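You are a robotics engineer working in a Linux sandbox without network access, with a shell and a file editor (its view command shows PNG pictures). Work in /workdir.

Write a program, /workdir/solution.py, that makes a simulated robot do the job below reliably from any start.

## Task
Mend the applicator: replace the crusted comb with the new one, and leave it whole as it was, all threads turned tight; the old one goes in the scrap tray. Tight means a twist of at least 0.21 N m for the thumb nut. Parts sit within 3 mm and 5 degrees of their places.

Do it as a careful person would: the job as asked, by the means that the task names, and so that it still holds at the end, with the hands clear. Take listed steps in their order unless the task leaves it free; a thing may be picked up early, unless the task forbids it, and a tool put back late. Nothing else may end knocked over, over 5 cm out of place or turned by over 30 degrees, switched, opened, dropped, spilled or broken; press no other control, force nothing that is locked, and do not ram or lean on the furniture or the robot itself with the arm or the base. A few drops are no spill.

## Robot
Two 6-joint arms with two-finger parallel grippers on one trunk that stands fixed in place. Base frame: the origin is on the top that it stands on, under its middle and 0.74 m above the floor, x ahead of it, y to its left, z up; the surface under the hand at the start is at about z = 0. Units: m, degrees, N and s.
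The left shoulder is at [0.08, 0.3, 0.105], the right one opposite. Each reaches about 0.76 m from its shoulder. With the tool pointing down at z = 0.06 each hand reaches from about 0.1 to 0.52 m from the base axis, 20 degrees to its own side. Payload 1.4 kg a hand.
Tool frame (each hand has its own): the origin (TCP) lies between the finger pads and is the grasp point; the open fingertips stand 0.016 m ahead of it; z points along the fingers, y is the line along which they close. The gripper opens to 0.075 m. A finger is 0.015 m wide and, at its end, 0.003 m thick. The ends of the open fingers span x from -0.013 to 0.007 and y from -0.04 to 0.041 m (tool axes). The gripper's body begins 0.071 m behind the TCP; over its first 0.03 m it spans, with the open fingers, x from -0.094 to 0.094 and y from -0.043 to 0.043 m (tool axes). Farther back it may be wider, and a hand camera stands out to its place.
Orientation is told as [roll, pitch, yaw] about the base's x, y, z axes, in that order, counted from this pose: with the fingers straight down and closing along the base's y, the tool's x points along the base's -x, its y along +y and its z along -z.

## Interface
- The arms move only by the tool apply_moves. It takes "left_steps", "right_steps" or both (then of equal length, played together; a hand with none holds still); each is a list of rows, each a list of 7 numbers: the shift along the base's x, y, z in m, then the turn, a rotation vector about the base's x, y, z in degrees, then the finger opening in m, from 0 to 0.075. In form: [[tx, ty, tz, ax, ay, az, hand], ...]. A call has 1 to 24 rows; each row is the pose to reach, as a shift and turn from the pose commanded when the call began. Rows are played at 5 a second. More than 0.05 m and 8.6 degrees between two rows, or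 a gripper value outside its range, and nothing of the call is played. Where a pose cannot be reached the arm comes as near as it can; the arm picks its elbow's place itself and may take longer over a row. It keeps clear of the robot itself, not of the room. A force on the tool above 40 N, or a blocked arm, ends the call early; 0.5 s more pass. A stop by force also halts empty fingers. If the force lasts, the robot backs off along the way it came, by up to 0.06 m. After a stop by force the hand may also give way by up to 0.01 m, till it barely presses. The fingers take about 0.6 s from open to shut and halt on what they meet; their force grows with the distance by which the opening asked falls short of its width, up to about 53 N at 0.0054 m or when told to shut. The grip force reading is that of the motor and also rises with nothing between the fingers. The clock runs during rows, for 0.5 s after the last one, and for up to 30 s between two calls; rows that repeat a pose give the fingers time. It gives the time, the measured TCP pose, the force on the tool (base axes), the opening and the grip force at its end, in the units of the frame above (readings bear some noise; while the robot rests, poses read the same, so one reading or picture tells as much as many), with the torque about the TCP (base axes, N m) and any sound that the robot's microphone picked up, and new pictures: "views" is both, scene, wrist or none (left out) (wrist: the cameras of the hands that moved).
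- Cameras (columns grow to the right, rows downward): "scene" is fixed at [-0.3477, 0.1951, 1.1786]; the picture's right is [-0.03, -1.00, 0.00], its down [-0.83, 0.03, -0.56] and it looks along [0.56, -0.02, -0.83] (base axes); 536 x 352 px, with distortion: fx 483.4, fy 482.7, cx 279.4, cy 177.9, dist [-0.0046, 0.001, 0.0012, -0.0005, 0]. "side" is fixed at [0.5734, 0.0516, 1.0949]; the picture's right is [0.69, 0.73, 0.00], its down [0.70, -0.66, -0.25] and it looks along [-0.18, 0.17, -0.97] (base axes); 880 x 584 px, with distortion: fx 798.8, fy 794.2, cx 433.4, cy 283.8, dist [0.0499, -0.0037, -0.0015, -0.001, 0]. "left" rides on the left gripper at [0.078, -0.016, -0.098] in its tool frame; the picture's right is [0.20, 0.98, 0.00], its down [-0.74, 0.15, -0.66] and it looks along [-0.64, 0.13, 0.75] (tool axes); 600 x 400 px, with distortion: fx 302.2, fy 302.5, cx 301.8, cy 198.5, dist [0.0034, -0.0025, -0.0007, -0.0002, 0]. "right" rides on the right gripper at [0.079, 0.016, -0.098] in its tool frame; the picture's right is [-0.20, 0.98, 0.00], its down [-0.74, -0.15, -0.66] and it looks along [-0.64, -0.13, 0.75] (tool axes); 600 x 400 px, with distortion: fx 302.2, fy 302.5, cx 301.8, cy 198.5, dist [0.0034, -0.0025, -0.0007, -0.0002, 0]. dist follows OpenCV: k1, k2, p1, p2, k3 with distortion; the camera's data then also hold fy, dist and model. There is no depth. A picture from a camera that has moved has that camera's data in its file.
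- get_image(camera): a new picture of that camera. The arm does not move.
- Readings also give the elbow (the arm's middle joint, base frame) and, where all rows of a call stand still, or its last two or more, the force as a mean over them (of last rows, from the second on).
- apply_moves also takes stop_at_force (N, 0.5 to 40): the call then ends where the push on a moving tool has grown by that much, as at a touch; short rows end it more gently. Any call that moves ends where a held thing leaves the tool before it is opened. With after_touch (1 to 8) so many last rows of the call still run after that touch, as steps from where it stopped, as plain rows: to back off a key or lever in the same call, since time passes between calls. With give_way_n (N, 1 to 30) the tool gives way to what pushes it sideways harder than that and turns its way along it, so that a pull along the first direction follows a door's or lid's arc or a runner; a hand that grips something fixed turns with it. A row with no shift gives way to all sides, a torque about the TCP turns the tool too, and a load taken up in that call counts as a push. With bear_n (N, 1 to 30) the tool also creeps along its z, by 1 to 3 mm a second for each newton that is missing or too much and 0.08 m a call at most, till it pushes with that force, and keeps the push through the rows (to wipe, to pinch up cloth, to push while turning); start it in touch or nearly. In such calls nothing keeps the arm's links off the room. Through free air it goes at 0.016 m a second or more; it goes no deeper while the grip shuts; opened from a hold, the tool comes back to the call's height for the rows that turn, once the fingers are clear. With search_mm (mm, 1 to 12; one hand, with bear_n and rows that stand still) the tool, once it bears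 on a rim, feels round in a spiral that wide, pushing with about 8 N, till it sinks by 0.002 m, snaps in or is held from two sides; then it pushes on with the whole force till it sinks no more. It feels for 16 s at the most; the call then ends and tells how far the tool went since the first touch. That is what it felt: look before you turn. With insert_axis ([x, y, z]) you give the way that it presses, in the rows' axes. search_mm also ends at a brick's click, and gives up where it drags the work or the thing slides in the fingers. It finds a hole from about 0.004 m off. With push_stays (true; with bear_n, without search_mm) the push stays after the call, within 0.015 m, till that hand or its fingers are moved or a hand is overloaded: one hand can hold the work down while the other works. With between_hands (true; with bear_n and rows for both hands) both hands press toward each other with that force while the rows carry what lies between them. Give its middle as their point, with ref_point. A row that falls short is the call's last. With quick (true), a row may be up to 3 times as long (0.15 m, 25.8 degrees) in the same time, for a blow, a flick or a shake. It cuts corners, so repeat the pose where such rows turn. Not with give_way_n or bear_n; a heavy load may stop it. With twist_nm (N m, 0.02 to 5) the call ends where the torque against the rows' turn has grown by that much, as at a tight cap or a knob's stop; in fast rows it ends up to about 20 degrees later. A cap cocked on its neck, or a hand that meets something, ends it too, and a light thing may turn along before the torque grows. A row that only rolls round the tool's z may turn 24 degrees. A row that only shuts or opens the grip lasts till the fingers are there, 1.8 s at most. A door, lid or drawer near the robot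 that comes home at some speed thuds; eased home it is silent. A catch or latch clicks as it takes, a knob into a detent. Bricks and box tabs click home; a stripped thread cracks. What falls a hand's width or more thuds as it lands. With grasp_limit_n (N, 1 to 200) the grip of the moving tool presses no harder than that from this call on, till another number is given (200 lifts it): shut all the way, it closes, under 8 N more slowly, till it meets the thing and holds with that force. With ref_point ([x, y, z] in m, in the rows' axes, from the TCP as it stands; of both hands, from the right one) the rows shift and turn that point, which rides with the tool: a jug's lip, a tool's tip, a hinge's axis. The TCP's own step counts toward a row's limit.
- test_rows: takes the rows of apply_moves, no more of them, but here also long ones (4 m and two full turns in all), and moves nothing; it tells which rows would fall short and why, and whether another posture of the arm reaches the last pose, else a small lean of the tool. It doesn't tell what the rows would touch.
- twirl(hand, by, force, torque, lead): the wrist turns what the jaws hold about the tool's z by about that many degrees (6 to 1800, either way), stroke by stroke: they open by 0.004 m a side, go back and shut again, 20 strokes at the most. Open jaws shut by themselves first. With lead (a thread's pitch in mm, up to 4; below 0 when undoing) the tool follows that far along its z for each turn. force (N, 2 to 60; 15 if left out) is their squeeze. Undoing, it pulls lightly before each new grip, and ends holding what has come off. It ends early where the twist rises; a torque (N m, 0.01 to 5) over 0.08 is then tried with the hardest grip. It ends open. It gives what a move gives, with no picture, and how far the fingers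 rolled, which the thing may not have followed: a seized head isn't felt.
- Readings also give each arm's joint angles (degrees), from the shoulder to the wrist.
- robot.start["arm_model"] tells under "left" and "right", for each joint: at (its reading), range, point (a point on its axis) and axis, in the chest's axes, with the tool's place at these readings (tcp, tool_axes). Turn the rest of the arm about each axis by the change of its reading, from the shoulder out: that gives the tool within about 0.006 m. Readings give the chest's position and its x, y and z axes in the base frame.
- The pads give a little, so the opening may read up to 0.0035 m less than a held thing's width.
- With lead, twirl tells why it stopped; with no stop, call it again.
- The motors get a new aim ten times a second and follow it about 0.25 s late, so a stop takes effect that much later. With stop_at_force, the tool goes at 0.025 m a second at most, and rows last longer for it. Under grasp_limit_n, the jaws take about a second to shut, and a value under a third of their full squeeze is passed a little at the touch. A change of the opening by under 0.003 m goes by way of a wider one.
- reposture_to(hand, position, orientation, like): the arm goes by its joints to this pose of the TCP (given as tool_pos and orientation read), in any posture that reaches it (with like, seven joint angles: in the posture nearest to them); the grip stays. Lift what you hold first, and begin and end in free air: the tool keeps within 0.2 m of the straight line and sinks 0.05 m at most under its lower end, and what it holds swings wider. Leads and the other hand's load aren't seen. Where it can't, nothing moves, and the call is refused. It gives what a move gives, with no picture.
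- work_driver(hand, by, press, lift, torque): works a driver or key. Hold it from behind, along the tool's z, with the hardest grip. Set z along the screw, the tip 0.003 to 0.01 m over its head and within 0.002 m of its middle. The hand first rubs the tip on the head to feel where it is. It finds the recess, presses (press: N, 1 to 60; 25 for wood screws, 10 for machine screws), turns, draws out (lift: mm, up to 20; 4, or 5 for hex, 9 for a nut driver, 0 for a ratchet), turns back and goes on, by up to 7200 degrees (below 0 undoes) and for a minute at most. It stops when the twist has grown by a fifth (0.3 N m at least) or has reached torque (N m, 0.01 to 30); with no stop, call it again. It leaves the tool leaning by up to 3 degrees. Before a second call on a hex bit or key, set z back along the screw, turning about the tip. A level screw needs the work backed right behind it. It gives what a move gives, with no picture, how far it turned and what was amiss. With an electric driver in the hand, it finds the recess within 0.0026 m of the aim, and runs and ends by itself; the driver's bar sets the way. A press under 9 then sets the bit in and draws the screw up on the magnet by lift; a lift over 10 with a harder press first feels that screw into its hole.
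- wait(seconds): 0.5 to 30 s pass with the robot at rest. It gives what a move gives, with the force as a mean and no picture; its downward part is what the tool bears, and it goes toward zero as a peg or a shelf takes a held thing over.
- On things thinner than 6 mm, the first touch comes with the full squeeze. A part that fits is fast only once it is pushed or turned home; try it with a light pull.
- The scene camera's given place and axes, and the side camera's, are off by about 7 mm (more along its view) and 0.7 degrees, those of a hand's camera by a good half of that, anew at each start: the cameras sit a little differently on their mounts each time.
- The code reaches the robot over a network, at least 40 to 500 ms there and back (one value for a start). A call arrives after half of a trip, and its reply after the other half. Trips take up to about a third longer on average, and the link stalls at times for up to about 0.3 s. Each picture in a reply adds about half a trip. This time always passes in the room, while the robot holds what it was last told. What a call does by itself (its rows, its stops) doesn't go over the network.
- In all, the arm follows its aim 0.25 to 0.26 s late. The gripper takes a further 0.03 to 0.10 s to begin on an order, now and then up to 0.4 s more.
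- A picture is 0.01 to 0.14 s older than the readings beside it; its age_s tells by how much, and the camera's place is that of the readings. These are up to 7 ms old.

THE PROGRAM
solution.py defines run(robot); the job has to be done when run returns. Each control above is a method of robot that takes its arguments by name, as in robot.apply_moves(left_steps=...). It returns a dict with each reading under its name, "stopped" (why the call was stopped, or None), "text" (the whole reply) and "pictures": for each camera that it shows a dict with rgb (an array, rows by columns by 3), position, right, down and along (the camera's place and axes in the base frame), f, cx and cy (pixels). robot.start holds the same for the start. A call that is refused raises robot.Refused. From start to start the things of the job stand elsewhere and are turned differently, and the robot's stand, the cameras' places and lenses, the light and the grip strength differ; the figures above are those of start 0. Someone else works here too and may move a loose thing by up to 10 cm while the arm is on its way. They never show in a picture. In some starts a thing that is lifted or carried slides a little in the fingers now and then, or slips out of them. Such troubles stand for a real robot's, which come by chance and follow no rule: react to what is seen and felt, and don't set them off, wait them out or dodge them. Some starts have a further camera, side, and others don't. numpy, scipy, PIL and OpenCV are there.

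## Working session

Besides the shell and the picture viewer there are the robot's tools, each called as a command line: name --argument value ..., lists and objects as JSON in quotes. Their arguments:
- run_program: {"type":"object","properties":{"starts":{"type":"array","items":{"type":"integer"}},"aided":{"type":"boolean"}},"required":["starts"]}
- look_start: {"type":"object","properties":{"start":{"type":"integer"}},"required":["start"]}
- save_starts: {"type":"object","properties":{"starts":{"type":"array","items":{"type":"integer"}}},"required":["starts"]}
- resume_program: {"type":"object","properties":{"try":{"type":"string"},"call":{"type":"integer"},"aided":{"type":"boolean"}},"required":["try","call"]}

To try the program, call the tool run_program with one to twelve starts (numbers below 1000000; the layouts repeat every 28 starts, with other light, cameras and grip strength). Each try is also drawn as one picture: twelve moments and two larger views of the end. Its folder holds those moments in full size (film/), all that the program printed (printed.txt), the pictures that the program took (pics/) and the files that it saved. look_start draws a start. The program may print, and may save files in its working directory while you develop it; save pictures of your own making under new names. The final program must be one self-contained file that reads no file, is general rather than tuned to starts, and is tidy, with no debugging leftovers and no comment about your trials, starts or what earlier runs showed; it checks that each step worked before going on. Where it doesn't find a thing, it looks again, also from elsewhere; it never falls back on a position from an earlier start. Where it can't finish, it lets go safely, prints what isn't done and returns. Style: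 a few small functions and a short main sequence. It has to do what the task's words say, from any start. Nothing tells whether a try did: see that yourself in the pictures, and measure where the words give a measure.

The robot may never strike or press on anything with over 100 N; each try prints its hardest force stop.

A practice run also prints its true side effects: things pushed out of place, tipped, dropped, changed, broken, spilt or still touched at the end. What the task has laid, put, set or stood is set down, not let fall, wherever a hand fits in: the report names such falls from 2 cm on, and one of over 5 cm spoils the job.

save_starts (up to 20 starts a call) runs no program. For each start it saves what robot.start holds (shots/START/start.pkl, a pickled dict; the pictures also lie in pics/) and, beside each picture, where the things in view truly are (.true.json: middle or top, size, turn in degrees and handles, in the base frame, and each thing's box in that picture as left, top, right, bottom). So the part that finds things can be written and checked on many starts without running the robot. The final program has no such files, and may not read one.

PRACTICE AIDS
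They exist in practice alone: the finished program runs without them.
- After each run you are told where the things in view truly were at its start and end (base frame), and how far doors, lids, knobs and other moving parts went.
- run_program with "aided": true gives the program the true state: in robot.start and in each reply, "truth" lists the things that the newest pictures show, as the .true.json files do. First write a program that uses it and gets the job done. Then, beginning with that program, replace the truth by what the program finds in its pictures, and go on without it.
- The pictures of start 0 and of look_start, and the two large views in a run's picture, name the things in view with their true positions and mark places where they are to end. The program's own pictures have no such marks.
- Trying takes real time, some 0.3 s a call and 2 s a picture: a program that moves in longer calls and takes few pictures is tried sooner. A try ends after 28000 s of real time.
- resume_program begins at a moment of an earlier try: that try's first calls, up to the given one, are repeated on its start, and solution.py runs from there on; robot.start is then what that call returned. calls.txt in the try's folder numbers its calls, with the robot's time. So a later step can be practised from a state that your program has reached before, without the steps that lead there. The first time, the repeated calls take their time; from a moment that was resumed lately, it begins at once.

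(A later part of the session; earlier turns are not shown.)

```bash
cd /workdir; cat src/a_core.py
```

```text
"""Mend the applicator: nuts and bar off, crusted comb into the tray, new comb, bar and nuts on.

Things are spotted by their colour, then placed exactly by fitting their edges in a hand camera's
picture. The same fit learns how far the arm and its camera lie from what the readings say.
Lengths are in mm and angles in degrees; poses are 4x4 matrices.
"""
from contextlib import suppress
from functools import partial
from itertools import accumulate, chain, product, repeat
from operator import itemgetter

import cv2
import numpy as np
from numpy.linalg import inv, norm
from scipy.spatial.distance import cdist
from scipy.spatial.transform import Rotation

RANDOM = np.random.default_rng(0)


class Failed(Exception):
    """A step did not work."""


# ---------------------------------------------------------------- poses

def pose(shift=(0, 0, 0), turn=(0, 0, 0)):
    """Poses from shifts and rotation vectors."""
    shift, turn = np.broadcast_arrays(np.asarray(shift, float), np.radians(turn))
    T = np.zeros(shift.shape[:-1] + (4, 4))
    T[..., :3, :3] = Rotation.from_rotvec(turn.reshape(-1, 3).copy()).as_matrix().reshape(*turn.shape, 3)
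    T[..., :3, 3], T[..., 3, 3] = shift, 1
    return T


def flat(x=0, y=0, z=0, yaw=0):
    """Level poses."""
    x, y, z, yaw = np.broadcast_arrays(x, y, z, yaw)
    return pose(np.stack([x, y, z], -1), yaw[..., None] * [0, 0, 1])


def rolled(angles):
    return pose(turn=np.multiply.outer(angles, (1, 0, 0)))


def pitched(angles):
    return pose(turn=np.multiply.outer(angles, (0, 1, 0)))


def yaw_of(T):
    return np.degrees(np.arctan2(T[..., 1, 0], T[..., 0, 0]))


def tilt_of(T):
    return np.degrees(np.arccos(T[..., 2, 2].clip(-1, 1)))


def gap(a, b):
    """The shift and the turn that take pose b to pose a."""
    shift, R = (a - b)[..., :3, 3], a[..., :3, :3] @ b[..., :3, :3].swapaxes(-1, -2)
    turn = Rotation.from_matrix(R.reshape(-1, 3, 3)).as_rotvec().reshape(shift.shape)
    return np.concatenate([shift, np.degrees(turn)], -1)


def nudged(T, by):
    """Poses shifted, and turned about their own origin: the reverse of gap."""
    return pose(T[..., :3, 3] + by[..., :3], by[..., 3:]) @ pose(-T[..., :3, 3]) @ T


def moved(T, points):
    return points @ T[..., :3, :3].swapaxes(-1, -2) + T[..., None, :3, 3]


def grid(*axes):
    return np.array(list(product(*axes)), float)


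DOWN = pitched(180)
HALF_TURNS = pose(turn=[(0, 0, 0), (0, 0, 180), (0, 180, 0), (180, 0, 0)])
ATTITUDES = np.concatenate([flat(yaw=np.arange(count) * 360 / count) @ pitched(30 * i)
                            for i, count in enumerate((1, 6, 10, 12, 10, 6, 1))])


# ---------------------------------------------------------------- shapes

def line(a, b, spacing=4):
    """Samples of an edge: rows of point and direction."""
    along = np.subtract(b, a)
    count = max(1, round(norm(along) / spacing))
    return np.c_[a + np.outer((np.arange(count) + .5) / count, along), np.tile(along / norm(along), (count, 1))]


def ring(x, y, z, radius):
    a = np.linspace(0, 2 * np.pi, int(12 + 2.5 * radius), endpoint=False)
    return np.c_[x + radius * np.cos(a), y + radius * np.sin(a), z + 0 * a, -np.sin(a), np.cos(a), 0 * a]


def patch(x, y0, y1, z):
    return grid(np.linspace(-x, x, 9), np.linspace(y0, y1, 4), [z])


def border(x, y0, y1, z):
    return np.r_[grid(np.linspace(-x, x, 9), (y0, y1), [z]), grid((-x, x), np.linspace(y0, y1, 7)[1:-1], [z])]


class Shape:
    """Boxes (two corners), upright rods (x, y, foot, top, radius), further edges, and colour marks.

    Its echo is a shift after which many of its edges match again.
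    """

    def __init__(self, boxes=(), rods=(), edges=(), marks=(), creased=True, echo=0):
        self.boxes, self.rods, self.marks, self.echo = np.reshape(boxes, (-1, 2, 3)).astype(float), rods, marks, echo
        self.edges = np.vstack([np.zeros((0, 6)), *edges, *(self.box_edges() if creased else ())])
        self.blocks = np.reshape([*self.boxes, *([(x - r, y - r, a), (x + r, y + r, b)] for x, y, a, b, r in rods)],
                                 (-1, 2, 3))
        self.points = self.outline((0, 0, 999))[:, :3]
        self.middle = (self.points.min(0) + self.points.max(0)) / 2

    def box_edges(self):
        """Those edges of the boxes that are creases of the whole shape."""
        for box, axis, i, j in product(self.boxes, range(3), range(2), range(2)):
            samples = line(*(box[np.roll([k, i, j], axis), range(3)] for k in range(2)))
            around = (samples[:, None, :3] + np.roll(grid([.01], (-.1, .1), (-.1, .1)), axis, 1))[:, :, None]
            filled = ((around > self.boxes[:, 0]) & (around < self.boxes[:, 1])).all(-1).any(-1)
            yield samples[filled.sum(1) % 2 == 1]

    def outline(self, eye):
        edges = [self.edges]
        for x, y, foot, top, r in self.rods:
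            edges += [ring(x, y, foot, r), ring(x, y, top, r)]
            way = complex(eye[0] - x, eye[1] - y)
            for sign in (-1, 1):
                side = complex(x, y) + r * np.exp(1j * (np.angle(way) + sign * np.arccos(r / max(r, abs(way)))))
                edges.append(line((side.real, side.imag, foot), (side.real, side.imag, top), 2))
        return np.vstack(edges)

    def hides(self, points, eye, margin=-.15):
        ray, hidden = eye - points + 1e-9, np.zeros(points.shape[:-1], bool)
        for low, high in self.boxes:
            a, b = (low - margin - points) / ray, (high + margin - points) / ray
            hidden |= np.minimum(a, b).max(-1).clip(0) < np.maximum(a, b).min(-1).clip(None, 1)
        for x, y, foot, top, r in self.rods:
            enter, leave = np.sort([(z - points[..., 2]) / ray[..., 2] for z in (foot - margin, top + margin)], 0).clip(0, 1)
            start, way = points[..., :2] - (x, y), ray[..., :2]
            nearest = np.clip(-(start * way).sum(-1) / (way * way).sum(-1), enter, leave)
            hidden |= (enter < leave) & (norm(start + nearest[..., None] * way, axis=-1) < r + margin)
        return hidden

    def grounded(self, poses):
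        """These poses, raised or lowered till the shape just touches the table."""
        return flat(z=-moved(poses, self.points)[..., 2].min(-1)) @ poses

    def distance(self, points):
        outside = abs(points[..., None, :] - self.blocks.mean(1)) - np.ptp(self.blocks, axis=1) / 2
        return (norm(outside.clip(0), axis=-1) + outside.max(-1).clip(None, 0)).min(-1)


# Every origin is at the foot, midway between the holes; x runs along the part, y toward the comb's rib.
STUDS, STUD_TOP, PITCH, TOOTH = (-70, 70), 84, 1.25, 20
COMB_SEAT, BAR_SEAT, NUT_SEAT, THREAD_END = 55, 60, 72, 79
BODY = Shape(
    boxes=[((-135, -30, 0), (135, 44.3, 7.6)), ((-109.6, -22, 7.6), (109.6, 35.7, 54.8))],
    rods=[(x, 0, COMB_SEAT, STUD_TOP - .8, 3.75) for x in STUDS],
    edges=[ring(x, y, 11.7, 4.8) for x in (-123, 123) for y in (-17.5, 31.6)] + [ring(x, 0, STUD_TOP, 3) for x in STUDS],
    marks=[('brass', .5, np.r_[ring(-70, 0, 88, 9), ring(70, 0, 88, 9)][::4, :3]),
           ('brass', .1, grid((-4, 4), (48, 58), [32])), ('dark', .2, patch(45, -6, 6, 72)),
           ('table', -.8, patch(118, -26, 32, 30)), ('table', .3, border(160, -70, 70, 25)),
           ('brass', -.6, grid((-100, -40, -20, 20, 40, 100), (-12, 12), [88]))])
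FITTING = Shape(rods=[(0, 0, 45, 65, 10)])
COMB = Shape(
    boxes=[((-105, -34.8, 0), (105, 33.7, 4.8)), ((-103, 24, 0), (103, 33.7, 22)),
           *(((x - 5, -46, 0), (x + 5, -34, 4.8)) for x in range(-100, 101, TOOTH))],
    edges=[ring(x, 0, 4.8, 5) for x in STUDS], echo=(TOOTH, 0, 0),
    marks=[('own', .8, patch(100, -32, 30, 7)), ('own', -.8, border(114, -52, 44, 10)),
           ('table', .2, border(120, -60, 55, 8))])
BAR = Shape(
    boxes=[((-104.7, -12.85, 0), (104.7, 12.85, 11.85))], edges=[ring(x, 0, 11.85, 5) for x in STUDS],
    marks=[('own', .7, patch(100, -9, 9, 8)), ('own', -.6, border(114, -24, 24, 6)),
           ('table', .3, border(118, -28, 28, 6))])
NUT = Shape(
    rods=[(0, 0, 6.9, 17.8, 14.35), (0, 0, 0, 6.9, 8)], edges=[ring(0, 0, z, 4.4) for z in (0, 17.8)], echo=(0, 0, 5),
    marks=[('own', .8, ring(0, 0, 14, 10)[::2, :3]), ('own', -.8, ring(0, 0, 12, 22)[::4, :3]),
           ('table', .2, ring(0, 0, 10, 27)[::5, :3])])
TRAY_FLOOR = 4
TRAY = Shape(
    boxes=[((-135, -70, 0), (135, 70, TRAY_FLOOR)), *(((-135, y, 0), (135, y + 3, 30)) for y in (-70, 67)),
           *(((x, -70, 0), (x + 3, 70, 30)) for x in (-135, 132))],
    edges=[line(*(np.array(ends) * (sign, sign, 1))) for sign in (-1, 1) for z in (1, 29.5)
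           for ends in ([(-120, 70, z), (120, 70, z)], [(135, -55, z), (135, 55, z)])], creased=False,
    marks=[('own', .9, patch(126, -62, 62, 17)), ('own', -.8, border(146, -82, 82, 17)),
           ('table', -.8, patch(126, -62, 62, 17)), ('table', .1, border(160, -95, 95, 15))])
BOARD = pose((0, -96, 2), (62, 0, 0))
DRAWINGS = np.vstack([line(*ends, 14)[:, :3] for ends in (
    ((-38, 228, 0), (30, 212, 0)), ((-38, 217, 0), (30, 201, 0)), ((-42, 86, 0), (26, 68, 0)),
    ((95, 75, 0), (165, 75, 0)), ((95, 53, 0), (165, 53, 0)))])
LEAFLET = Shape(
    boxes=[((-210, z * .53 - 96, z), (210, 96 - z * .2, z + 27)) for z in range(0, 265, 27)],
    marks=[('orange', .4, moved(BOARD, DRAWINGS)), ('own', .2, moved(BOARD, patch(170, 40, 260, 0))),
           ('own', .4, moved(BOARD, border(202, 8, 289, 0))), ('own', -.3, moved(BOARD, border(220, -10, 307, 0))),
           ('table', -.8, moved(BOARD, patch(202, 8, 289, 0))), ('table', .2, moved(BOARD, patch(200, -25, -8, 0)))])

# The outlines of the left hand's shut fingers as its camera sees them, in tool axes; the right hand mirrors them.
FINGERS = (np.array([[-10.04, -24.54, -61.67], [5.73, -24.86, -61.41], [5.77, -24.79, -53.61], [5.64, -7.29, -11.48],
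                     [5.34, -2.39, 16.81], [2.98, -.1, 18.62], [-11.94, .36, 9.53], [-55.28, -2.36, -39.51]]),
           np.array([[-46.23, 2.16, -29.42], [-7.05, .11, 14.83], [4.61, .43, 16.3], [5.97, 2.64, 15.68],
                     [6.12, 7.32, -11.58], [5.68, 23.18, -48.25], [4.21, 24.9, -67.68]]))


# ---------------------------------------------------------------- pictures

# Bounds on log(red / green), log(blue / green) and log(green / the table's green).
COLOURS = {'table': ((-9, -.19), (-.25, .25), (-9, 9)), 'orange': ((.3, 9), (-9, -.24), (-.7, 9)),
           'red': ((.3, 9), (-.25, .3), (-9, 9)), 'brass': ((-.22, .33), (-9, -.18), (-9, 9)),
           'white': ((-.17, .15), (-.2, .15), (.15, 9)), 'dark': ((-.19, .15), (-.15, .2), (-9, -.05)),
           'grey': ((-.17, .35), (-.35, .12), (-.25, .5))}


class View:
    """An undistorted picture with its camera's pose, its colours and its gradients."""

    def __init__(self, picture):
        self.pose = pose(1000 * np.array(picture['position']))
        self.pose[:3, :3] = np.transpose([picture['right'], picture['down'], picture['along']])
        self.focal = np.array([picture['f'], picture.get('fy', picture['f'])])
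        self.centre = np.array([picture['cx'], picture['cy']])
        lens = np.vstack([np.c_[np.diag(self.focal), self.centre], [0, 0, 1]])
        rgb = cv2.undistort(np.float32(picture['rgb']), lens, np.array(picture.get('dist', [0] * 5), float))
        smooth = cv2.GaussianBlur(16 * np.sqrt(rgb + 10), (0, 0), .8)
        self.gradients = [cv2.Sobel(smooth, cv2.CV_32F, *order) / 8 for order in ((1, 0), (0, 1))]
        red, green, blue = cv2.split(2 * np.log(smooth))
        tones = red - green, blue - green, green - np.median(green[red - green <= max(-.2, (red - green).min())])
        self.colours = {name: np.prod([(np.minimum(tone - low, high - tone) / .1 + .5).clip(0, 1)
                                       for tone, (low, high) in zip(tones, bounds)], 0)
                        for name, bounds in COLOURS.items()}
        self.open = np.pad(np.ones(np.subtract(red.shape, 6), np.uint8), 3)

    def pixels(self, points):
        return points[..., :2] / points[..., 2:].clip(1) * self.focal + self.centre

    def index(self, pixels):
        rows, columns = self.open.shape
        return (pixels[..., 1] + .5).clip(0, rows - 1).astype(int), (pixels[..., 0] + .5).clip(0, columns - 1).astype(int)

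    def far_points(self, step):
        """A grid of points far out along the lines of sight."""
        across = (np.indices(self.open.shape[::-1]).T[::step, ::step] + step / 2 - self.centre) / self.focal
        return moved(self.pose, 2000 * np.insert(across, 2, 1, -1))

    def colour_at(self, colour, points, unseen=0):
        at = self.index(self.pixels(moved(inv(self.pose), points)))
        return np.where(self.open[at], self.colours[colour][at], unseen)

    def share_of(self, colour, points):
        """The share of this colour among those of the points that are in the picture."""
        return np.nanmean([1, *self.colour_at(colour, points, np.nan)])

    def likeness(self, thing, poses):
        """How well the colours agree with the thing lying at each of these poses: about 1 at best."""
        return sum(weight * self.colour_at(thing.colour if colour == 'own' else colour, moved(poses, points), .35).mean(-1)
                   for colour, weight, points in thing.shape.marks)

    def contrast(self, thing):
        """How much more of the thing's colour there is just inside its outline than just outside: 1 at best."""
        inside = np.float32(thing.hides(self.far_points(2), self.pose[:3, 3]))
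        rim = (inside - cv2.blur(inside, (9, 9))) * self.open[1::2, 1::2]
        return (rim * self.colours[thing.colour][1::2, 1::2]).sum() / (rim.clip(0).sum() + 1)

    def edge_strength(self, pixels, normals):
        """How sharply the colour changes across these normals (one for each row of pixels)."""
        gx, gy = (cv2.remap(g, np.float32(pixels), None, cv2.INTER_LINEAR) for g in self.gradients)
        nx, ny = np.float32(normals).T[..., None, None]
        return (norm(gx * nx + gy * ny, axis=-1) - norm(gx * ny - gy * nx, axis=-1)).clip(0) * self.open[self.index(pixels)]

    def nearest_edges(self, pixels, normals, reach):
        """How far along each normal the likeliest edge lies, and how clear it is."""
        steps = np.arange(-reach, reach + .01, .25)
        strength = self.edge_strength(pixels[:, None] + steps[:, None] * normals[:, None], normals)
        strength = cv2.GaussianBlur(strength, (9, 1), 1.5)
        peaks = strength[:, 1:-1] * (strength[:, 1:-1] >= strength[:, :-2]) * (strength[:, 1:-1] > strength[:, 2:])
        best = (peaks / (peaks + 4) * np.exp(-1.4 * (steps[1:-1] / reach) ** 2)).argmax(1)
        peak = peaks[range(len(best)), best]
        return steps[1:-1][best], peak ** 2 / (peak ** 2 + 9)


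# ---------------------------------------------------------------- what is known

class Belief:
    """Corrections to all poses, six numbers for each, with their joint covariance."""

    def __init__(self):
        self.mean, self.cov = np.zeros(0), np.zeros((0, 0))

    def add(self, doubt):
        self.mean, self.cov = np.pad(self.mean, (0, 6)), np.pad(self.cov, (0, 6))
        slot = slice(len(self.mean) - 6, len(self.mean))
        self.loosen(slot, doubt)
        return slot

    def loosen(self, slot, doubt):
        self.cov[slot, slot] += np.diag(np.square(doubt) + np.full(6, 1e-6))

    def forget(self, slot, doubt):
        self.mean[slot] = self.cov[slot] = self.cov[:, slot] = 0
        self.loosen(slot, doubt)

    def state(self):
        return self.mean.copy(), self.cov.copy()

    def restore(self, state):
        self.mean, self.cov = map(np.copy, state)


class Thing:
    """A shape at an uncertain pose, on the table (no parent), on another thing, or in a hand."""

    def __init__(self, belief, name, shape=None, colour=None, seat=None):
        self.belief, self.name, self.shape, self.colour = belief, name, shape, colour
        self.slot, self.seat = belief.add(0), seat
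        self.parent = self.rest = self.doubt = self.grip = None

    def put(self, parent, rest, doubt):
        self.parent, self.rest, self.doubt = parent, rest, doubt
        self.belief.forget(self.slot, doubt)
        return self

    def local(self, state=None):
        own = (self.belief.mean if state is None else state)[..., self.slot]
        return self.rest @ pose(own[..., :3], own[..., 3:])

    def pose(self, state=None):
        return self.parent.pose(state) @ self.local(state) if self.parent else self.local(state)

    def middle(self):
        return moved(self.pose(), self.shape.middle[None])[0]

    def hides(self, points, eye, margin=-.15):
        to_own = inv(self.pose())
        return self.shape.hides(moved(to_own, points), moved(to_own, eye[None])[0], margin)


class EdgeFit:
    """Fits the edges of some things to a hand camera's picture, within what the belief allows."""
    NOISE = 2.

    def __init__(self, view, camera, things, blockers):
        self.view, self.camera, self.things, self.blockers = view, camera, things, blockers
        self.belief = camera.belief
        self.prior = inv(self.belief.cov)

    def visible(self, state):
        camera, edges = self.camera.pose(state), []
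        blockers = [(other.shape, inv(other.pose(state)) @ camera) for other in self.blockers]
        for thing in self.things:
            T = inv(camera) @ thing.pose(state)
            outline = thing.shape.outline(inv(T)[:3, 3])
            points = moved(T, outline[:, :3])
            shown = (points[:, 2] > 20) & (self.view.open[self.view.index(self.view.pixels(points))] > 0)
            for shape, eye in blockers:
                shown &= ~shape.hides(moved(eye, points), eye[:3, 3])
            edges.append(outline[shown])
        return edges

    def project(self, edges, states, along=0.):
        to_camera = inv(self.camera.pose(states))
        return np.concatenate([self.view.pixels(moved(to_camera @ thing.pose(states), e[:, :3] + along * e[:, 3:]))
                               for thing, e in zip(self.things, edges)], -2)

    def normals(self, edges, state):
        tangents = self.project(edges, state, .1) - self.project(edges, state)
        return tangents[:, ::-1] * [-1, 1] / (norm(tangents, axis=1, keepdims=True) + 1e-12)

    def guesses(self, count=8):
        """The believed state, and the best of many drawn around it."""
        mean, root = self.belief.mean, np.linalg.cholesky(self.belief.cov)
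        edges = self.visible(mean)
        edges = [e[::1 + sum(map(len, edges)) // 250] for e in edges]
        if sum(map(len, edges)) < 12:
            return [mean]
        normals = self.normals(edges, mean)

        def scores(draws):
            strength = self.view.edge_strength(self.project(edges, mean + draws @ root.T).swapaxes(0, 1), normals)
            return (strength / (strength + 4)).mean(0)
        draws = RANDOM.normal(0, RANDOM.uniform(.1, 1.8, (5000, 1)), (5000, len(mean)))
        spread = self.project(edges, mean + draws[:50] @ root.T).std(0).mean()
        if spread < 2:
            return [mean]
        draws = draws[:int(60 * spread ** 2)]
        draws = draws[np.argsort(-scores(draws))[:3 * count]]
        for pixels in (4, 2):
            near = draws[:, None] + RANDOM.normal(0, min(.5, pixels / spread), (len(draws), 40, len(mean)))
            near[:, 0] = draws
            score = scores(near.reshape(-1, len(mean))).reshape(len(draws), -1)
            draws = near[range(len(draws)), score.argmax(1)]
        return [mean, *(mean + draws[np.argsort(-score.max(1))[:min(count, int(spread / 2))]] @ root.T)]

    def refine(self, state):
        """An iterated Kalman update from this guess: its merit, the share of edges met, mean and covariance."""
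        for reach in (7, 5, 3, 2, 2):
            edges = self.visible(state)
            if sum(map(len, edges)) < 12:
                return -np.inf, 0, None, None
            normals = self.normals(edges, state)
            pixels = self.project(edges, state + 1e-3 * np.eye(len(state) + 1, len(state), -1))
            slopes = ((pixels[1:] - pixels[0]) * normals).sum(-1).T / 1e-3
            offsets, clearness = self.view.nearest_edges(pixels[0], normals, reach)
            misses = offsets
            for _ in range(4):
                weights = clearness / (1 + (4 * misses / reach) ** 2) / self.NOISE ** 2
                information = self.prior + slopes.T * weights @ slopes
                step = np.linalg.solve(information, slopes.T @ (weights * offsets) + self.prior @ (self.belief.mean - state))
                misses = offsets - slopes @ step
            state = state + step
        met, change = clearness * np.exp(-misses ** 2), state - self.belief.mean
        as_seen = self.view.pose @ inv(self.camera.pose(state))
        likeness = sum(self.view.likeness(thing, as_seen @ thing.pose(state)) for thing in self.things if thing.colour)
        return (met - .3).sum() + 30 * likeness - change @ self.prior @ change / 2, met.mean(), state, inv(information)

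    def best(self):
        """The best of all guesses, refined, and of its echoes."""
        best = max(map(self.refine, self.guesses()), key=itemgetter(0))
        for thing in self.things:
            echo = np.zeros(len(self.prior))
            echo[thing.slot][:3] = thing.shape.echo
            if best[1] and 0 < echo @ self.prior @ echo < 60:
                best = max(best, self.refine(best[2] + echo), self.refine(best[2] - echo), key=itemgetter(0))
        return best

    def share(self):
        return self.refine(self.belief.mean)[1]

    def apply(self):
        """Takes the best fit into the belief if it meets enough of the edges. Gives its merit, or else 0."""
        merit, share, mean, cov = self.best()
        if share < .42:
            return 0
        self.belief.restore((mean, (cov + cov.T) / 2))
        return max(merit, .1)
```

```bash
cd /workdir; cat src/b_arm.py
```

```text
# ---------------------------------------------------------------- arms

WIDE, LIMB, REACH = 75, 42, 620  # the gripper's full opening; the radius of the arm's links; how far it gets


class Arm:
    """One arm. It truly stands where its joints, each off by an unknown angle, put it, give or take some slop."""
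    JOINTS, SLOP = [0, 1, 3, 4, 5, 6], [3, 3, 4, .5, .5, .5]
    FINGER_SPHERES = ((3, 1.5, 13.5, 2.5), (-6, 1.5, 12.5, 2.5), (2, 2.5, 4, 4), (-13, 2.5, 3, 4), (0, 3, -11, 6),
                      (-12, 3, -12, 6), (-24, 3, -12, 6), (0, 8, -28, 7.5), (-4, 12, -48, 14), (-25, 6, -48, 26))

    def __init__(self, robot, side, belief):
        self.robot, self.side, self.belief, self.held, self.opening = robot, side, belief, None, WIDE
        self.mirror = np.array([1, 1 if side == 'left' else -1, 1])
        model, chest = robot.start['arm_model'][side], pose(1000 * np.array(robot.start['chest position']))
        chest[:3, :3] = np.transpose(robot.start['chest axes'])
        self.home, limits, pivots, axes = (np.array(model[k])[self.JOINTS] for k in ('at', 'range', 'point', 'axis'))
        self.low, self.high = limits[:, 0] + [3, 3, 26, 2, 3, 6], limits[:, 1] - [3, 3, 10, 2, 3, 6]
        self.pivots, self.axes = moved(chest, 1000 * pivots), axes @ chest[:3, :3].T
        self.tool = chest @ pose(1000 * np.array(model['tcp']),
                                 Rotation.from_matrix(np.transpose(model['tool_axes'])).as_rotvec(degrees=True))
        self.levers = np.radians(np.cross(self.axes, self.tool[:3, 3] - self.pivots))
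        self.offsets, self.slop = belief.add([.4, .7, .7, 2.5, 2.5, 2.5]), belief.add(self.SLOP)
        self.note(robot.start)
        self.aim = self.seen_at = self.read
        self.camera = Thing(belief, 'camera').put(self, inv(self.read) @ View(robot.start['pictures'][side]).pose,
                                                  [2.5, 2.5, 5, .3, .3, .3])
        outline = [line(a, b, 2) for finger in self.fingers(WIDE) for a, b in zip(finger, finger[1:])]
        self.jaws = Thing(belief, 'fingers', Shape(edges=outline)).put(self, pose(), 0)
        self.parked = self.raised(40, 230, -40)

    def note(self, reply):
        self.reply, self.width, self.torque = reply, 1000 * reply[self.side + '_opening'], reply[self.side + '_moment'][2]
        turn = Rotation.from_euler('xyz', reply[self.side + '_orientation'], degrees=True).as_rotvec(degrees=True)
        self.read = pose(1000 * np.array(reply[self.side + '_tool_pos']), turn) @ DOWN
        self.q = np.array(reply[self.side + '_joint angles'])[self.JOINTS]
        slopes = self.slopes(self.q)
        self.q += np.linalg.solve(slopes @ slopes.T + .1 * np.eye(6), slopes @ gap(self.read, self.reading(self.q)))

    def links(self, q):
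        turns = pose(self.pivots, self.axes * (q - self.home)[..., None]) @ pose(-self.pivots)
        return np.stack(list(accumulate(np.moveaxis(turns, -3, 0), np.matmul)), -3)

    def reading(self, q):
        return self.links(q)[..., -1, :, :] @ self.tool

    def slopes(self, q):
        links = self.links(q)
        axes = (links[..., :3, :3] @ self.axes[..., None])[..., 0]
        levers = (links[..., -1:, :, :] @ self.tool)[..., :3, 3] - moved(links, self.pivots[:, None])[..., 0, :]
        return np.concatenate([np.radians(np.cross(axes, levers)), axes], -1)

    def pose(self, state=None, q=None):
        """The tool's true pose."""
        state = self.belief.mean if state is None else state
        offsets, slop = state[..., self.offsets], state[..., self.slop]
        tool = self.reading((self.q if q is None else q) + offsets)
        return pose(slop[..., :3] - offsets @ self.levers) @ tool @ pose(turn=slop[..., 3:])

    def solve(self, goals):
        """Joint angles for these true poses. Where one is out of reach, the tool leans to get there."""
        def bearing(T):
            return np.degrees(np.arctan2(T[..., 1, 3] - self.pivots[0, 1], T[..., 0, 3] - self.pivots[0, 0]))
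        swing = bearing(goals) - bearing(self.tool)
        q = np.zeros(swing.shape + (6,)) + self.home
        q[..., 0] += swing * self.axes[0, 2]
        q[..., 5] = (q[..., 5] + (yaw_of(goals) - yaw_of(self.tool) - swing) * np.sign(self.axes[5, 2]) + 180) % 360 - 180
        weights = np.array([1, 1, 1, .4, .4, 3])
        for _ in range(14):
            q = q.clip(self.low, self.high)
            slopes, miss = self.slopes(q) * weights, gap(goals, self.pose(q=q)) * weights
            for _ in range(3):
                step = np.linalg.solve(slopes @ slopes.swapaxes(-1, -2) + .01 * np.eye(6), slopes @ miss[..., None])[..., 0]
                slopes = slopes * ~((q <= self.low) & (step < 0) | (q >= self.high) & (step > 0))[..., None]
            q = q + step / (abs(step).max(-1, keepdims=True) / 20).clip(1)
        return q.clip(self.low, self.high)

    def raised(self, bearing, reach, yaw):
        """Joint angles that hold the hand high over the table; the angles count outward."""
        bearing, yaw = bearing * self.mirror[1], yaw * self.mirror[1]
        return self.solve(flat(*self.pivots[0, :2], yaw=bearing) @ flat(reach, 0, 230, yaw - bearing) @ DOWN)

    def fingers(self, opening):
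        return [(finger + [0, sign * opening / 2, 0]) * self.mirror for finger, sign in zip(FINGERS, (-1, 1))]

    def spheres(self, q, opening, load=None):
        """Centres and radii of spheres that cover the arm beyond its shoulder, the hand and its load."""
        pivots = moved(self.links(q), self.pivots[:, None])[..., 0, :]
        limbs = np.stack([np.interp([1.6, 2, 2.3, 2.6, 3, 4, 5], range(6), row) for row in np.eye(6)], 1) @ pivots
        hand = [(86, -16 * self.mirror[1], -100, 35), *grid((-70, -20), (-42, 0, 42), [-98], [30]),
                *((x, sign * (opening / 2 + y), z, r) for sign in (-1, 1) for x, y, z, r in self.FINGER_SPHERES)]
        if load:
            hand += [(*point, 1) for point in moved(load.local(), load.shape.points[::16])]
        hand = np.array(hand)
        return np.concatenate([limbs, moved(self.pose(q=q), hand[:, :3])], -2), np.r_[[LIMB] * 7, hand[:, 3]]

    def view(self, picture=None):
        """A picture from the hand's camera, with the hand itself masked out."""
        view = View(picture or self.robot.get_image(camera=self.side)['pictures'][self.side])
        way, self.seen_at = gap(self.read, self.seen_at), self.read
        self.belief.loosen(self.slop, (.5 + norm(way) / 120) * np.array([1, 1, 1, .25, .25, .25]))
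        if self.width > WIDE - 1:
            EdgeFit(view, self.camera, [self.jaws], []).apply()
        hand = np.zeros_like(view.open)
        hand[int(.79 * len(hand)):] = 1
        for finger in self.fingers(self.width):
            cv2.fillPoly(hand, [np.int32(view.pixels(moved(inv(self.camera.local()), finger)))], 1)
        view.open[cv2.dilate(hand, np.ones((11, 11))) > 0] = 0
        view.pose = self.camera.pose()
        return view

    def send(self, call, aims, openings):
        rows = np.c_[gap(aims, self.aim), openings] / [1000, 1000, 1000, 1, 1, 1, 1000]
        try:
            return call(**{self.side + '_steps': rows.tolist()})
        except self.robot.Refused as refusal:
            raise Failed(f'a move was refused: {refusal}')

    def may_take(self, q, opening=WIDE):
        """Whether the robot, by its own measure, keeps clear of its body with the arm at these joint angles."""
        verdict = self.send(self.robot.test_rows, self.reading(np.linspace(self.q, q, 10)), [opening] * 10)['text']
        return "robot's body" not in verdict or 'last pose' not in verdict

    def play(self, aims, openings=None):
        """Goes through these poses, given as they will be read."""
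        openings = np.broadcast_to(self.opening if openings is None else openings, len(aims))
        for part in np.array_split(np.arange(len(aims)), -(-len(aims) // 24)):
            self.note(self.send(self.robot.apply_moves, np.array(aims)[part], openings[part]))
            self.aim, self.opening = aims[part[-1]], openings[part[-1]]
            if self.reply['stopped'] or any(key.startswith(self.side + ' hand') for key in self.reply):
                self.aim = self.read
                raise Failed(self.reply['stopped'] or 'the arm fell short')

    def follow(self, path, pace=30, opening=None):
        """Goes along a path of joint angles, by about this many mm a row."""
        fine = np.stack([np.interp(np.linspace(0, len(path) - 1, 2000), range(len(path)), q) for q in np.transpose(path)], 1)
        aims = self.reading(fine)
        aims = nudged(aims, np.linspace(gap(self.aim, aims[0]), 0, len(aims)))
        steps = gap(aims[1:], aims[:-1])
        rows = np.cumsum(np.maximum(norm(steps[:, :3], axis=1) / pace, norm(steps[:, 3:], axis=1) / 7.5) + 1e-9)
        ends = np.linspace(0, rows[-1], int(rows[-1]) + 2)[1:]
        self.play(aims[1 + np.searchsorted(rows, ends).clip(None, len(rows) - 1)], opening)

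    def slide(self, goal, pace=15, opening=None):
        """Goes straight to a true pose."""
        way = np.linspace(0, gap(goal, self.pose()), 5)[1:]
        self.follow([self.q, *self.solve(nudged(self.pose(), way))], pace, opening)

    def rise(self, height, pace=15):
        self.slide(flat(z=height) @ self.pose(), pace)

    def allow_for(self, miss):
        """From now on, leads every aim by most of what the arm has just missed one by."""
        lead = .6 * miss.clip(-4, 4)
        self.aim = nudged(self.aim, lead)
        return lead

    def settle(self, goal, within=1.5):
        """Goes to a true pose, and makes up for what friction and load leave over, unless something is in the way."""
        self.slide(goal)
        start, lead = self.read, 0
        for _ in range(5):
            miss = gap(self.read, self.reading(self.solve(goal)))
            if norm(miss * [1, 1, .5, .5, .5, 1]) < within:
                return
            lead += self.allow_for(miss)
            self.slide(goal)
        if norm(lead) > 4 + 2 * norm(gap(self.read, start)):
            self.aim = nudged(self.aim, -lead)

    def grip(self, opening):
        self.play([self.aim], opening)
```

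```bash
cd /workdir; cat src/c_job.py
```

```text
# ---------------------------------------------------------------- the bench

# How unsure a pose is, along and about the thing's own axes.
SPOTTED, LAID, SEATED = [9, 9, .2, .2, .2, 6], [4, 4, .2, .2, .2, 3], [.8, .8, .1, .1, .05, .5]
THREADED, IN_HAND = [.3, .3, 2, .3, .3, 0], np.array([3, 1, 3, 1.5, 3, 1])
TUMBLED, ASKEW = [6, 6, 6, 10, 8, 6], [2, 2, 2, 3, 3, 2]

# The turns that leave a part the same, and those that only its edges tell apart.
TWINS = {COMB: HALF_TURNS[:1], BAR: pose(BAR.middle) @ HALF_TURNS @ pose(-BAR.middle), NUT: flat(yaw=range(0, 360, 15))}
TUMBLES = {COMB: np.concatenate(rolled([0, -30, 30])[:, None] @ HALF_TURNS), BAR: rolled([0, 45, 90, -45]), NUT: ATTITUDES}


class Grip:
    """The tool poses that pinch a part at some spots, along their y, and a cost for each.

    The open fingers leave some play. With a dip they line up that much higher, then sink till they touch.
    """
    PINCH = 8  # how far ahead of the tool's origin the fingers pinch

    def __init__(self, spots, width, play, shifts=(0,), leans=(0,), shorts=(0,), dip=0):
        shift, lean, short, yaw = grid(shifts, leans, shorts, (0, 180)).T
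        tools = flat(yaw=yaw) @ flat(-shift) @ pitched(lean) @ flat(z=self.PINCH + short) @ DOWN
        self.tools, self.costs = np.concatenate([spot @ tools for spot in spots]), np.tile(abs(shift - 5) / 2 + 7 * short, len(spots))
        self.width, self.play, self.dip = width, play, dip


# For mounting (upright, with a hole in view); for carrying; and for a tumbled part: by a tooth, an edge or the faces.
RIB, BAR_TOP, NUT_HEAD = flat(0, 29, 16), flat(z=12), flat(z=12.5)
GRIPS = {COMB: (Grip([RIB], 10, 14, [20]), Grip([RIB], 10, 14, range(-60, 61, 20), range(-32, 33, 8)),
                Grip(flat([0, -TOOTH, TOOTH], -43.5, -1) @ rolled(90) @ flat(yaw=90), 10, 7, [0], range(-80, 81, 10), [5], dip=7)),
         BAR: (Grip([BAR_TOP], 26, 9, [20]), Grip([BAR_TOP], 26, 9, range(-60, 61, 20), range(-32, 33, 8)),
               Grip(flat(0, [8, -8], 6) @ rolled([-90, 90]), 12, 9, range(-60, 61, 20), range(-32, 33, 16))),
         NUT: (Grip([NUT_HEAD], 29.5, 9), Grip([NUT_HEAD], 29.5, 9, [0], range(-180, 180, 10), (0, 4, 7)),
               Grip([pose(NUT.middle) @ rolled(90)], 18, 9, [0], (-90, 90), (0, 4, 7)))}


class Bench:
    """The things and the arms: finding, looking, and getting about without touching anything."""

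    def __init__(self, robot):
        self.robot, self.belief = robot, Belief()
        thing = partial(Thing, self.belief)
        self.arms = [Arm(robot, side, self.belief) for side in ('left', 'right')]
        self.worker = self.busy = self.arms[0]
        self.body, self.fitting = thing('applicator', BODY), thing('fitting', FITTING, 'brass')
        self.old = thing('crusted comb', COMB, 'grey', flat(z=COMB_SEAT))
        self.new = thing('new comb', COMB, 'orange', flat(z=COMB_SEAT))
        self.bar = thing('clamp bar', BAR, 'dark', flat(z=BAR_SEAT))
        self.nuts = [thing(name, NUT, 'brass', flat(x, 0, THREAD_END)) for name, x in zip(('first nut', 'second nut'), STUDS)]
        for nut in self.nuts:
            nut.grip = GRIPS[NUT][0]
        self.tray, self.leaflet = thing('scrap tray', TRAY, 'red'), thing('leaflet', LEAFLET, 'white')
        feet = [[(x - a, y - b, 0), (x + a, y + b, top)] for x, y, _ in (arm.pivots[0] for arm in self.arms)
                for a, b, top in ((38, 102, 8), (42, 42, 150))]
        self.stand = thing('robot', Shape(feet, [(0, 0, 0, 45, 48), (-10, 0, 45, 900, 36)])).put(None, pose(), 0)
        self.things = [self.body, self.fitting, self.old, self.new, self.bar, *self.nuts, self.tray, self.leaflet, self.stand]
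        self.earlier_camera = thing('camera')
        self.frames = {arm: arm.view(robot.start['pictures'][arm.side]) for arm in self.arms}
        self.fixed = [name for name in robot.start['pictures'] if name not in ('left', 'right')]
        self.views = [View(robot.start['pictures'][name]) for name in self.fixed]

    def standing(self, *but):
        return [t for t in self.things if t.rest is not None and t.parent not in self.arms and t not in but]

    def assembly(self):
        return [t for t in self.standing() if self.body in (t, t.parent)]

    def group(self, thing):
        return self.assembly() if thing in self.assembly() else [thing]

    def distance(self, points, *but):
        return np.min([t.shape.distance(moved(inv(t.pose()), points)) for t in self.standing(*but)], 0)

    # ------------------------------------------------------------ getting about

    def clearance(self, arm, centres, radii, *but):
        """The room around each of the arm's spheres. The other arm makes way if it is out."""
        other = self.arms[self.arms[0] is arm]
        others, their_radii = other.spheres(other.parked if other is self.busy else other.q, WIDE)
        between = (cdist(centres.reshape(-1, 3), others) - their_radii).min(-1).reshape(centres.shape[:-1])
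        shoulder = norm(centres[..., :2] - arm.pivots[0, :2], axis=-1) - np.select([radii < 2, radii < LIMB], [90, 50], -np.inf)
        return np.min([self.distance(centres, *but), between - 28, shoulder, centres[..., 2]], 0) - radii

    def effort(self, arm, goals, opening, *but):
        """How awkward these tool poses are for the arm; infinite where it cannot take them."""
        lean, efforts = 180 - tilt_of(goals), np.full(goals.shape[:-2], np.inf)
        steep = lean < np.where(goals[..., 2, 3] < 60, 47, 66)
        if steep.any():
            q = arm.solve(goals[steep])
            centres, radii = arm.spheres(q, opening)
            room = (self.clearance(arm, centres, radii + 12 * (radii == LIMB), *but) * np.where(radii < 8, 8, 1)).min(-1)
            cramp = (1 - np.minimum(q - arm.low, arm.high - q) / [9, 9, 15, 3, 9, 15]).clip(0).sum(-1)
            effort = (30 - room).clip(0) ** 2 / 11 + 8 * cramp + lean[steep] + abs(q - arm.q).max(-1) / 15
            efforts[steep] = np.where((room > 3) & (abs(gap(goals[steep], arm.pose(q=q))).max(-1) < .5), effort, np.inf)
        return efforts + 60 * (arm is not self.worker)

    def travel(self, arm, goal, opening=WIDE):
        """Goes to these joint angles by a way that keeps clear of everything. A loaded hand stays shut."""
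        if arm is not self.busy:
            self.travel(self.busy, self.busy.parked)
        self.busy, opening = arm, 0 if arm.held else opening
        shares, best = np.linspace(0, 1, 25)[:, None], np.zeros((1, 3, 6))
        straight, bends = arm.q + shares * (goal - arm.q), np.sin(np.pi * shares ** [.5, 1, 2])
        for spread, enough in zip((0, 14, 8, 5, 3, 40, 25, 14, 8, 5), [25] * 4 + [14] * 6):
            tries = np.r_[best, best + RANDOM.normal(0, spread, (30 * (spread > 0), 3, 6)) * [.4, 1, 1, .5, .1, .4]]
            paths = (straight + bends @ tries).clip(np.minimum(arm.low, arm.q), np.maximum(arm.high, arm.q))
            centres, radii = arm.spheres(paths, max(arm.width, opening), arm.held)
            room = self.clearance(arm, centres, radii).min(-1)
            length = norm(np.diff(centres, axis=1), axis=-1).max(-1)
            pick = (length * (1 + ((30 - room[:, 1:]).clip(0) / 8) ** 3)).sum(1).argmin()
            best, room = tries[[pick]], room[pick]
            if room.min() > min(enough, room[0] - 1, room[-1] - 1) and (spread < 5 or not arm.held):
                break
        if room.min() < min(3, room[0] - 3, room[-1] - 3):
            raise Failed('there is no clear way for the arm')
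        arm.follow(paths[pick], 20 if arm.held else 30, opening)

    # ------------------------------------------------------------ measuring

    def fit(self, view, camera, things):
        blockers = [t for t in self.things if t.rest is not None and t not in (self.leaflet, self.stand)]
        return EdgeFit(view, camera, things, blockers)

    @staticmethod
    def holds(arm, thing):
        return -4 < arm.width - thing.grip.width < 2.5

    def look(self, arm, thing=None):
        """Measures what the hand holds, and the thing. Fails if either is not where it was."""
        view, held = arm.view(), arm.held
        if held and not self.holds(arm, held):
            raise Failed(f'the {held.name} is not in the hand')
        for doubt in (IN_HAND, 3 * IN_HAND) if held else ():
            if self.fit(view, arm.camera, [held.put(arm, held.local(), doubt)]).apply():
                break
        if thing:
            if thing.doubt is ASKEW:
                self.fit(view, arm.camera, self.assembly()).apply()
            for part in self.group(thing):
                if part.parent:
                    part.put(part.parent, part.rest, part.doubt)
                elif part is not self.body:
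                    self.belief.loosen(part.slot, part.doubt)
            seen = self.fit(view, arm.camera, self.group(thing)).apply()
            view.pose = arm.camera.pose()
            if thing is not self.body and not (seen and self.shows(view, arm, thing)):
                raise Failed(f'the {thing.name} is not where it was')
        return view

    def shows(self, view, arm, thing):
        """Whether the thing's own edges are where they should be, and its colour as well if it lies loose."""
        colour = 1 if thing.parent else view.share_of(thing.colour, moved(thing.pose(), thing.shape.marks[0][2]))
        return self.fit(view, arm.camera, [thing]).share() > .3 and colour > (.5 if thing in (self.new, self.bar) else .3)

    def viewpoint(self, thing, away_from=None):
        """The arm and the joint angles that show most of the thing. A further view may come closer."""
        place, choices = thing.pose(), []
        back, height, yaw = grid((0, .15, .3), (75, 105, 135, 175) if away_from else (135, 175), range(0, 360, 20)).T
        for arm in self.arms:
            x, y = (place[:2, 3] + back[:, None] * (arm.pivots[0, :2] - place[:2, 3])).T
            q = arm.solve(flat(x, y, place[2, 3] + height, yaw + RANDOM.uniform(0, 20)) @ DOWN)
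            cameras, frame = arm.pose(q=q) @ arm.camera.local(), self.frames[arm]
            points = moved(inv(cameras) @ place, thing.shape.marks[-1][2])
            merit = (frame.open[frame.index(frame.pixels(points))].mean(1) - points[..., 2].mean(1) / 600
                     - (25 - self.clearance(arm, *arm.spheres(q, WIDE)).min(-1)).clip(0) / 15 - .6 * (arm is not self.busy))
            merit -= .5 * self.blind(cameras, thing) + (55 - q[:, 2]).clip(0) / 20
            if away_from:
                merit += norm((cameras - away_from.pose)[:, :3, 3], axis=1).clip(0, 130) / 300
            choices += zip(-merit, repeat(arm), q)
        for _, arm, q in sorted(choices, key=itemgetter(0))[:40]:
            if arm.may_take(q):
                return arm, q
        raise Failed(f'no hand can get a view of the {thing.name}')

    def inspect(self, *things):
        arm, q = self.viewpoint(things[0])
        self.travel(arm, q)
        for thing in things:
            self.look(arm, thing)

    # ------------------------------------------------------------ finding

    def hidden(self, points, eye, *but):
        return np.any([t.hides(points, eye) for t in self.standing(*but)], 0)

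    def blind(self, cameras, thing):
        return self.hidden(cameras[..., :3, 3], thing.middle() + [0, 0, 5], *self.group(thing))

    def sift(self, view, thing):
        """Plays down the thing's colour wherever the picture shows the robot, the leaflet, or something else like it."""
        eye, far = view.pose[:3, 3], view.far_points(4)
        weights, margin = np.ones(far.shape[:2]), norm(eye - self.body.middle()) / 60
        for other in self.standing(thing):
            if other is self.body and thing in (self.bar, self.old):
                weights[other.hides(far, eye, margin)] = .55
            elif other.colour == thing.colour or other in (self.leaflet, self.stand):
                weights[other.hides(far, eye, margin)] = 0
            else:
                weights[other.hides(far, eye)] = 1
        limbs = [(*centre[:2], centre[2] - r, centre[2] + r, r) for arm in self.arms
                 for centre, r in zip(*arm.spheres(arm.q, WIDE)) if norm(centre - eye) > 200]
        weights[Shape(rods=limbs).hides(far, eye, margin)] = 0
        view.colours[thing.colour] *= cv2.resize(weights, view.open.shape[::-1])

    def spot(self, thing, views, fallen=False):
        """The likeness and the pose of the thing's likeliest place, by its colours in all these pictures."""
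        def possible(points):
            borne = np.minimum(points[..., 2], self.distance(points, thing, self.leaflet)) < 40
            near = np.any([norm(points - arm.pivots[0], axis=-1) < REACH for arm in self.arms], 0)
            return (self.distance(points, *self.group(thing), self.tray) > 2) & (borne & near | (not fallen))

        def scores(poses):
            likeness = np.mean([view.likeness(thing, poses) for view in views], 0)
            marks = moved(poses, points)
            return (likeness - (1 - abs(poses[..., 2, 2])) / 12) * possible(marks.mean(-2)) * (marks[..., 2].min(-1) > -5)
        if fallen:
            self.sift(views[-1], thing)
        eye, (colour, _, points) = views[0].pose[:3, 3], thing.shape.marks[0]
        cells = np.mgrid[-50:900:4., -650:750:4., :70 * fallen + 1:33].reshape(3, -1).T + [0, 0, points[:, 2].mean()]
        cells = cells[views[0].colour_at(thing.colour if colour == 'own' else colour, cells) > .5]
        cells = cells[possible(cells) & ~self.hidden(cells, eye, *self.group(thing), self.tray)]
        if not len(cells):
            return 0, None
        tries = flat(yaw=RANDOM.uniform(0, 360, (6000, 1))) @ rolled([0, 45, 90] if fallen else [0])
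        tries[..., :3, 3] = RANDOM.choice(cells, (6000, 1)) - moved(tries, RANDOM.choice(points, (6000, 1, 1)))[:, :, 0]
        tries[..., 2, 3] *= fallen
        tries = np.concatenate([some[np.argsort(-scores(some))[:40]] for some in tries.swapaxes(0, 1)])
        for spread in (14, 14, 10, 10, 7, 7, 4, 4, 2)[::2 - fallen]:
            steps = RANDOM.normal(0, spread, (len(tries), 40, 6)) * [1, 1, fallen, fallen, .4 * fallen, .6]
            steps[:, :2] = [[0] * 6, [0] * 5 + [180]]
            near = tries[:, None] @ pose(steps[..., :3], steps[..., 3:])
            likeness = scores(near)
            tries = near[range(len(near)), likeness.argmax(1)]
        return likeness.max(), tries[likeness.max(1).argmax()]

    def sightings(self, thing, views, least, fallen=False):
        found = sorted((self.spot(thing, [view], fallen) for view in views), key=itemgetter(0), reverse=True)
        return [place for likeness, place in found if likeness > least]

    def surveys(self):
        """Fresh pictures, each time with the arm somewhere else."""
        for stand in ((40, 230, -40), (-25, 220, -25), (-55, 250, -55), (15, 220, 15), (0, 300, -90)):
            with suppress(Failed):
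                self.travel(self.worker, self.worker.raised(*stand))
            yield [self.worker.view(), *(View(self.robot.get_image(camera=name)['pictures'][name]) for name in self.fixed)]

    def make_out(self, thing, views, fallen):
        """Fits the thing's edges to the views, for each way round that it may lie. False if none fits."""
        cameras = [self.earlier_camera.put(None, views[0].pose, [2, 2, 2, .7, .7, .7]), self.busy.camera][-len(views):]
        before, outcomes, middle = self.belief.state(), [], thing.shape.marks[0][2].mean(0)
        for guess in thing.rest @ pose(middle) @ (TUMBLES[thing.shape] if fallen else HALF_TURNS[:2]) @ pose(-middle):
            self.belief.restore(before)
            things = self.group(thing.put(None, guess, TUMBLED if fallen else SPOTTED))
            merits, contrast = [], .1
            for view, camera in zip(views, cameras):
                merits.append(self.fit(view, camera, things).apply())
                view.pose = camera.pose()
                contrast += max(0, view.contrast(thing)) if fallen and all(merits) else 0
            outcomes.append((sum(merits) * all(merits) * contrast ** 3, guess, self.belief.state()))
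        merit, thing.rest, after = max(outcomes, key=itemgetter(0))
        self.belief.restore(after if merit else before)
        return merit > 0

    def recognise(self, thing, least, fallen):
        """Looks for the thing from above its supposed place; if it may have fallen, from two more sides."""
        views = []
        for _ in range(3 if fallen else 1):
            arm, q = self.viewpoint(thing, *views[-1:])
            self.travel(arm, q)
            views = [*views[-1:], self.look(arm, self.body if fallen else None)]
            likeness, place = self.spot(thing, views, fallen)
            if likeness < least - .15:
                return False
            thing.put(None, place, SPOTTED)
        return likeness > least and self.make_out(thing, views, fallen)

    def find(self, thing, fallen=False):
        """Looks where the thing was, then wherever it is spotted from afar; each round asks for less likeness."""
        former = [] if thing.rest is None else [thing.pose()]
        rounds = chain([former], (self.sightings(thing, views, .35, fallen) for views in self.surveys()), [former])
        for least, places in zip(np.linspace(.66 if fallen else .3, .3, 7), rounds):
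            for place in places:
                with suppress(Failed):
                    if self.recognise(thing.put(None, place, SPOTTED), least, fallen):
                        return
        raise Failed(f'the {thing.name} was not found')

    def survey(self):
        """Spots the leaflet, which is only in the way, and finds the tray, the applicator and the new comb."""
        for views in self.surveys():
            self.views += views
            for thing in (self.leaflet, self.body, self.tray, self.new):
                for place in self.sightings(thing, self.views, .5)[:1]:
                    thing.put(None, place, SPOTTED)
            if self.body.rest is not None and self.leaflet.rest is not None:
                break
        if self.body.rest is None:
            raise Failed('the applicator was not found')
        self.fitting.put(self.body, pose((0, 0, 30), (-90, 0, 0)), [.2, .5, .5, 0, 0, 0])
        for part in (self.old, self.bar):
            part.put(self.body, part.seat, SEATED)
        for nut, x in zip(self.nuts, STUDS):
            nut.put(self.body, flat(x, 0, NUT_SEAT), .2)
        for thing in (self.tray, self.body, self.new):
            self.find(thing)
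```

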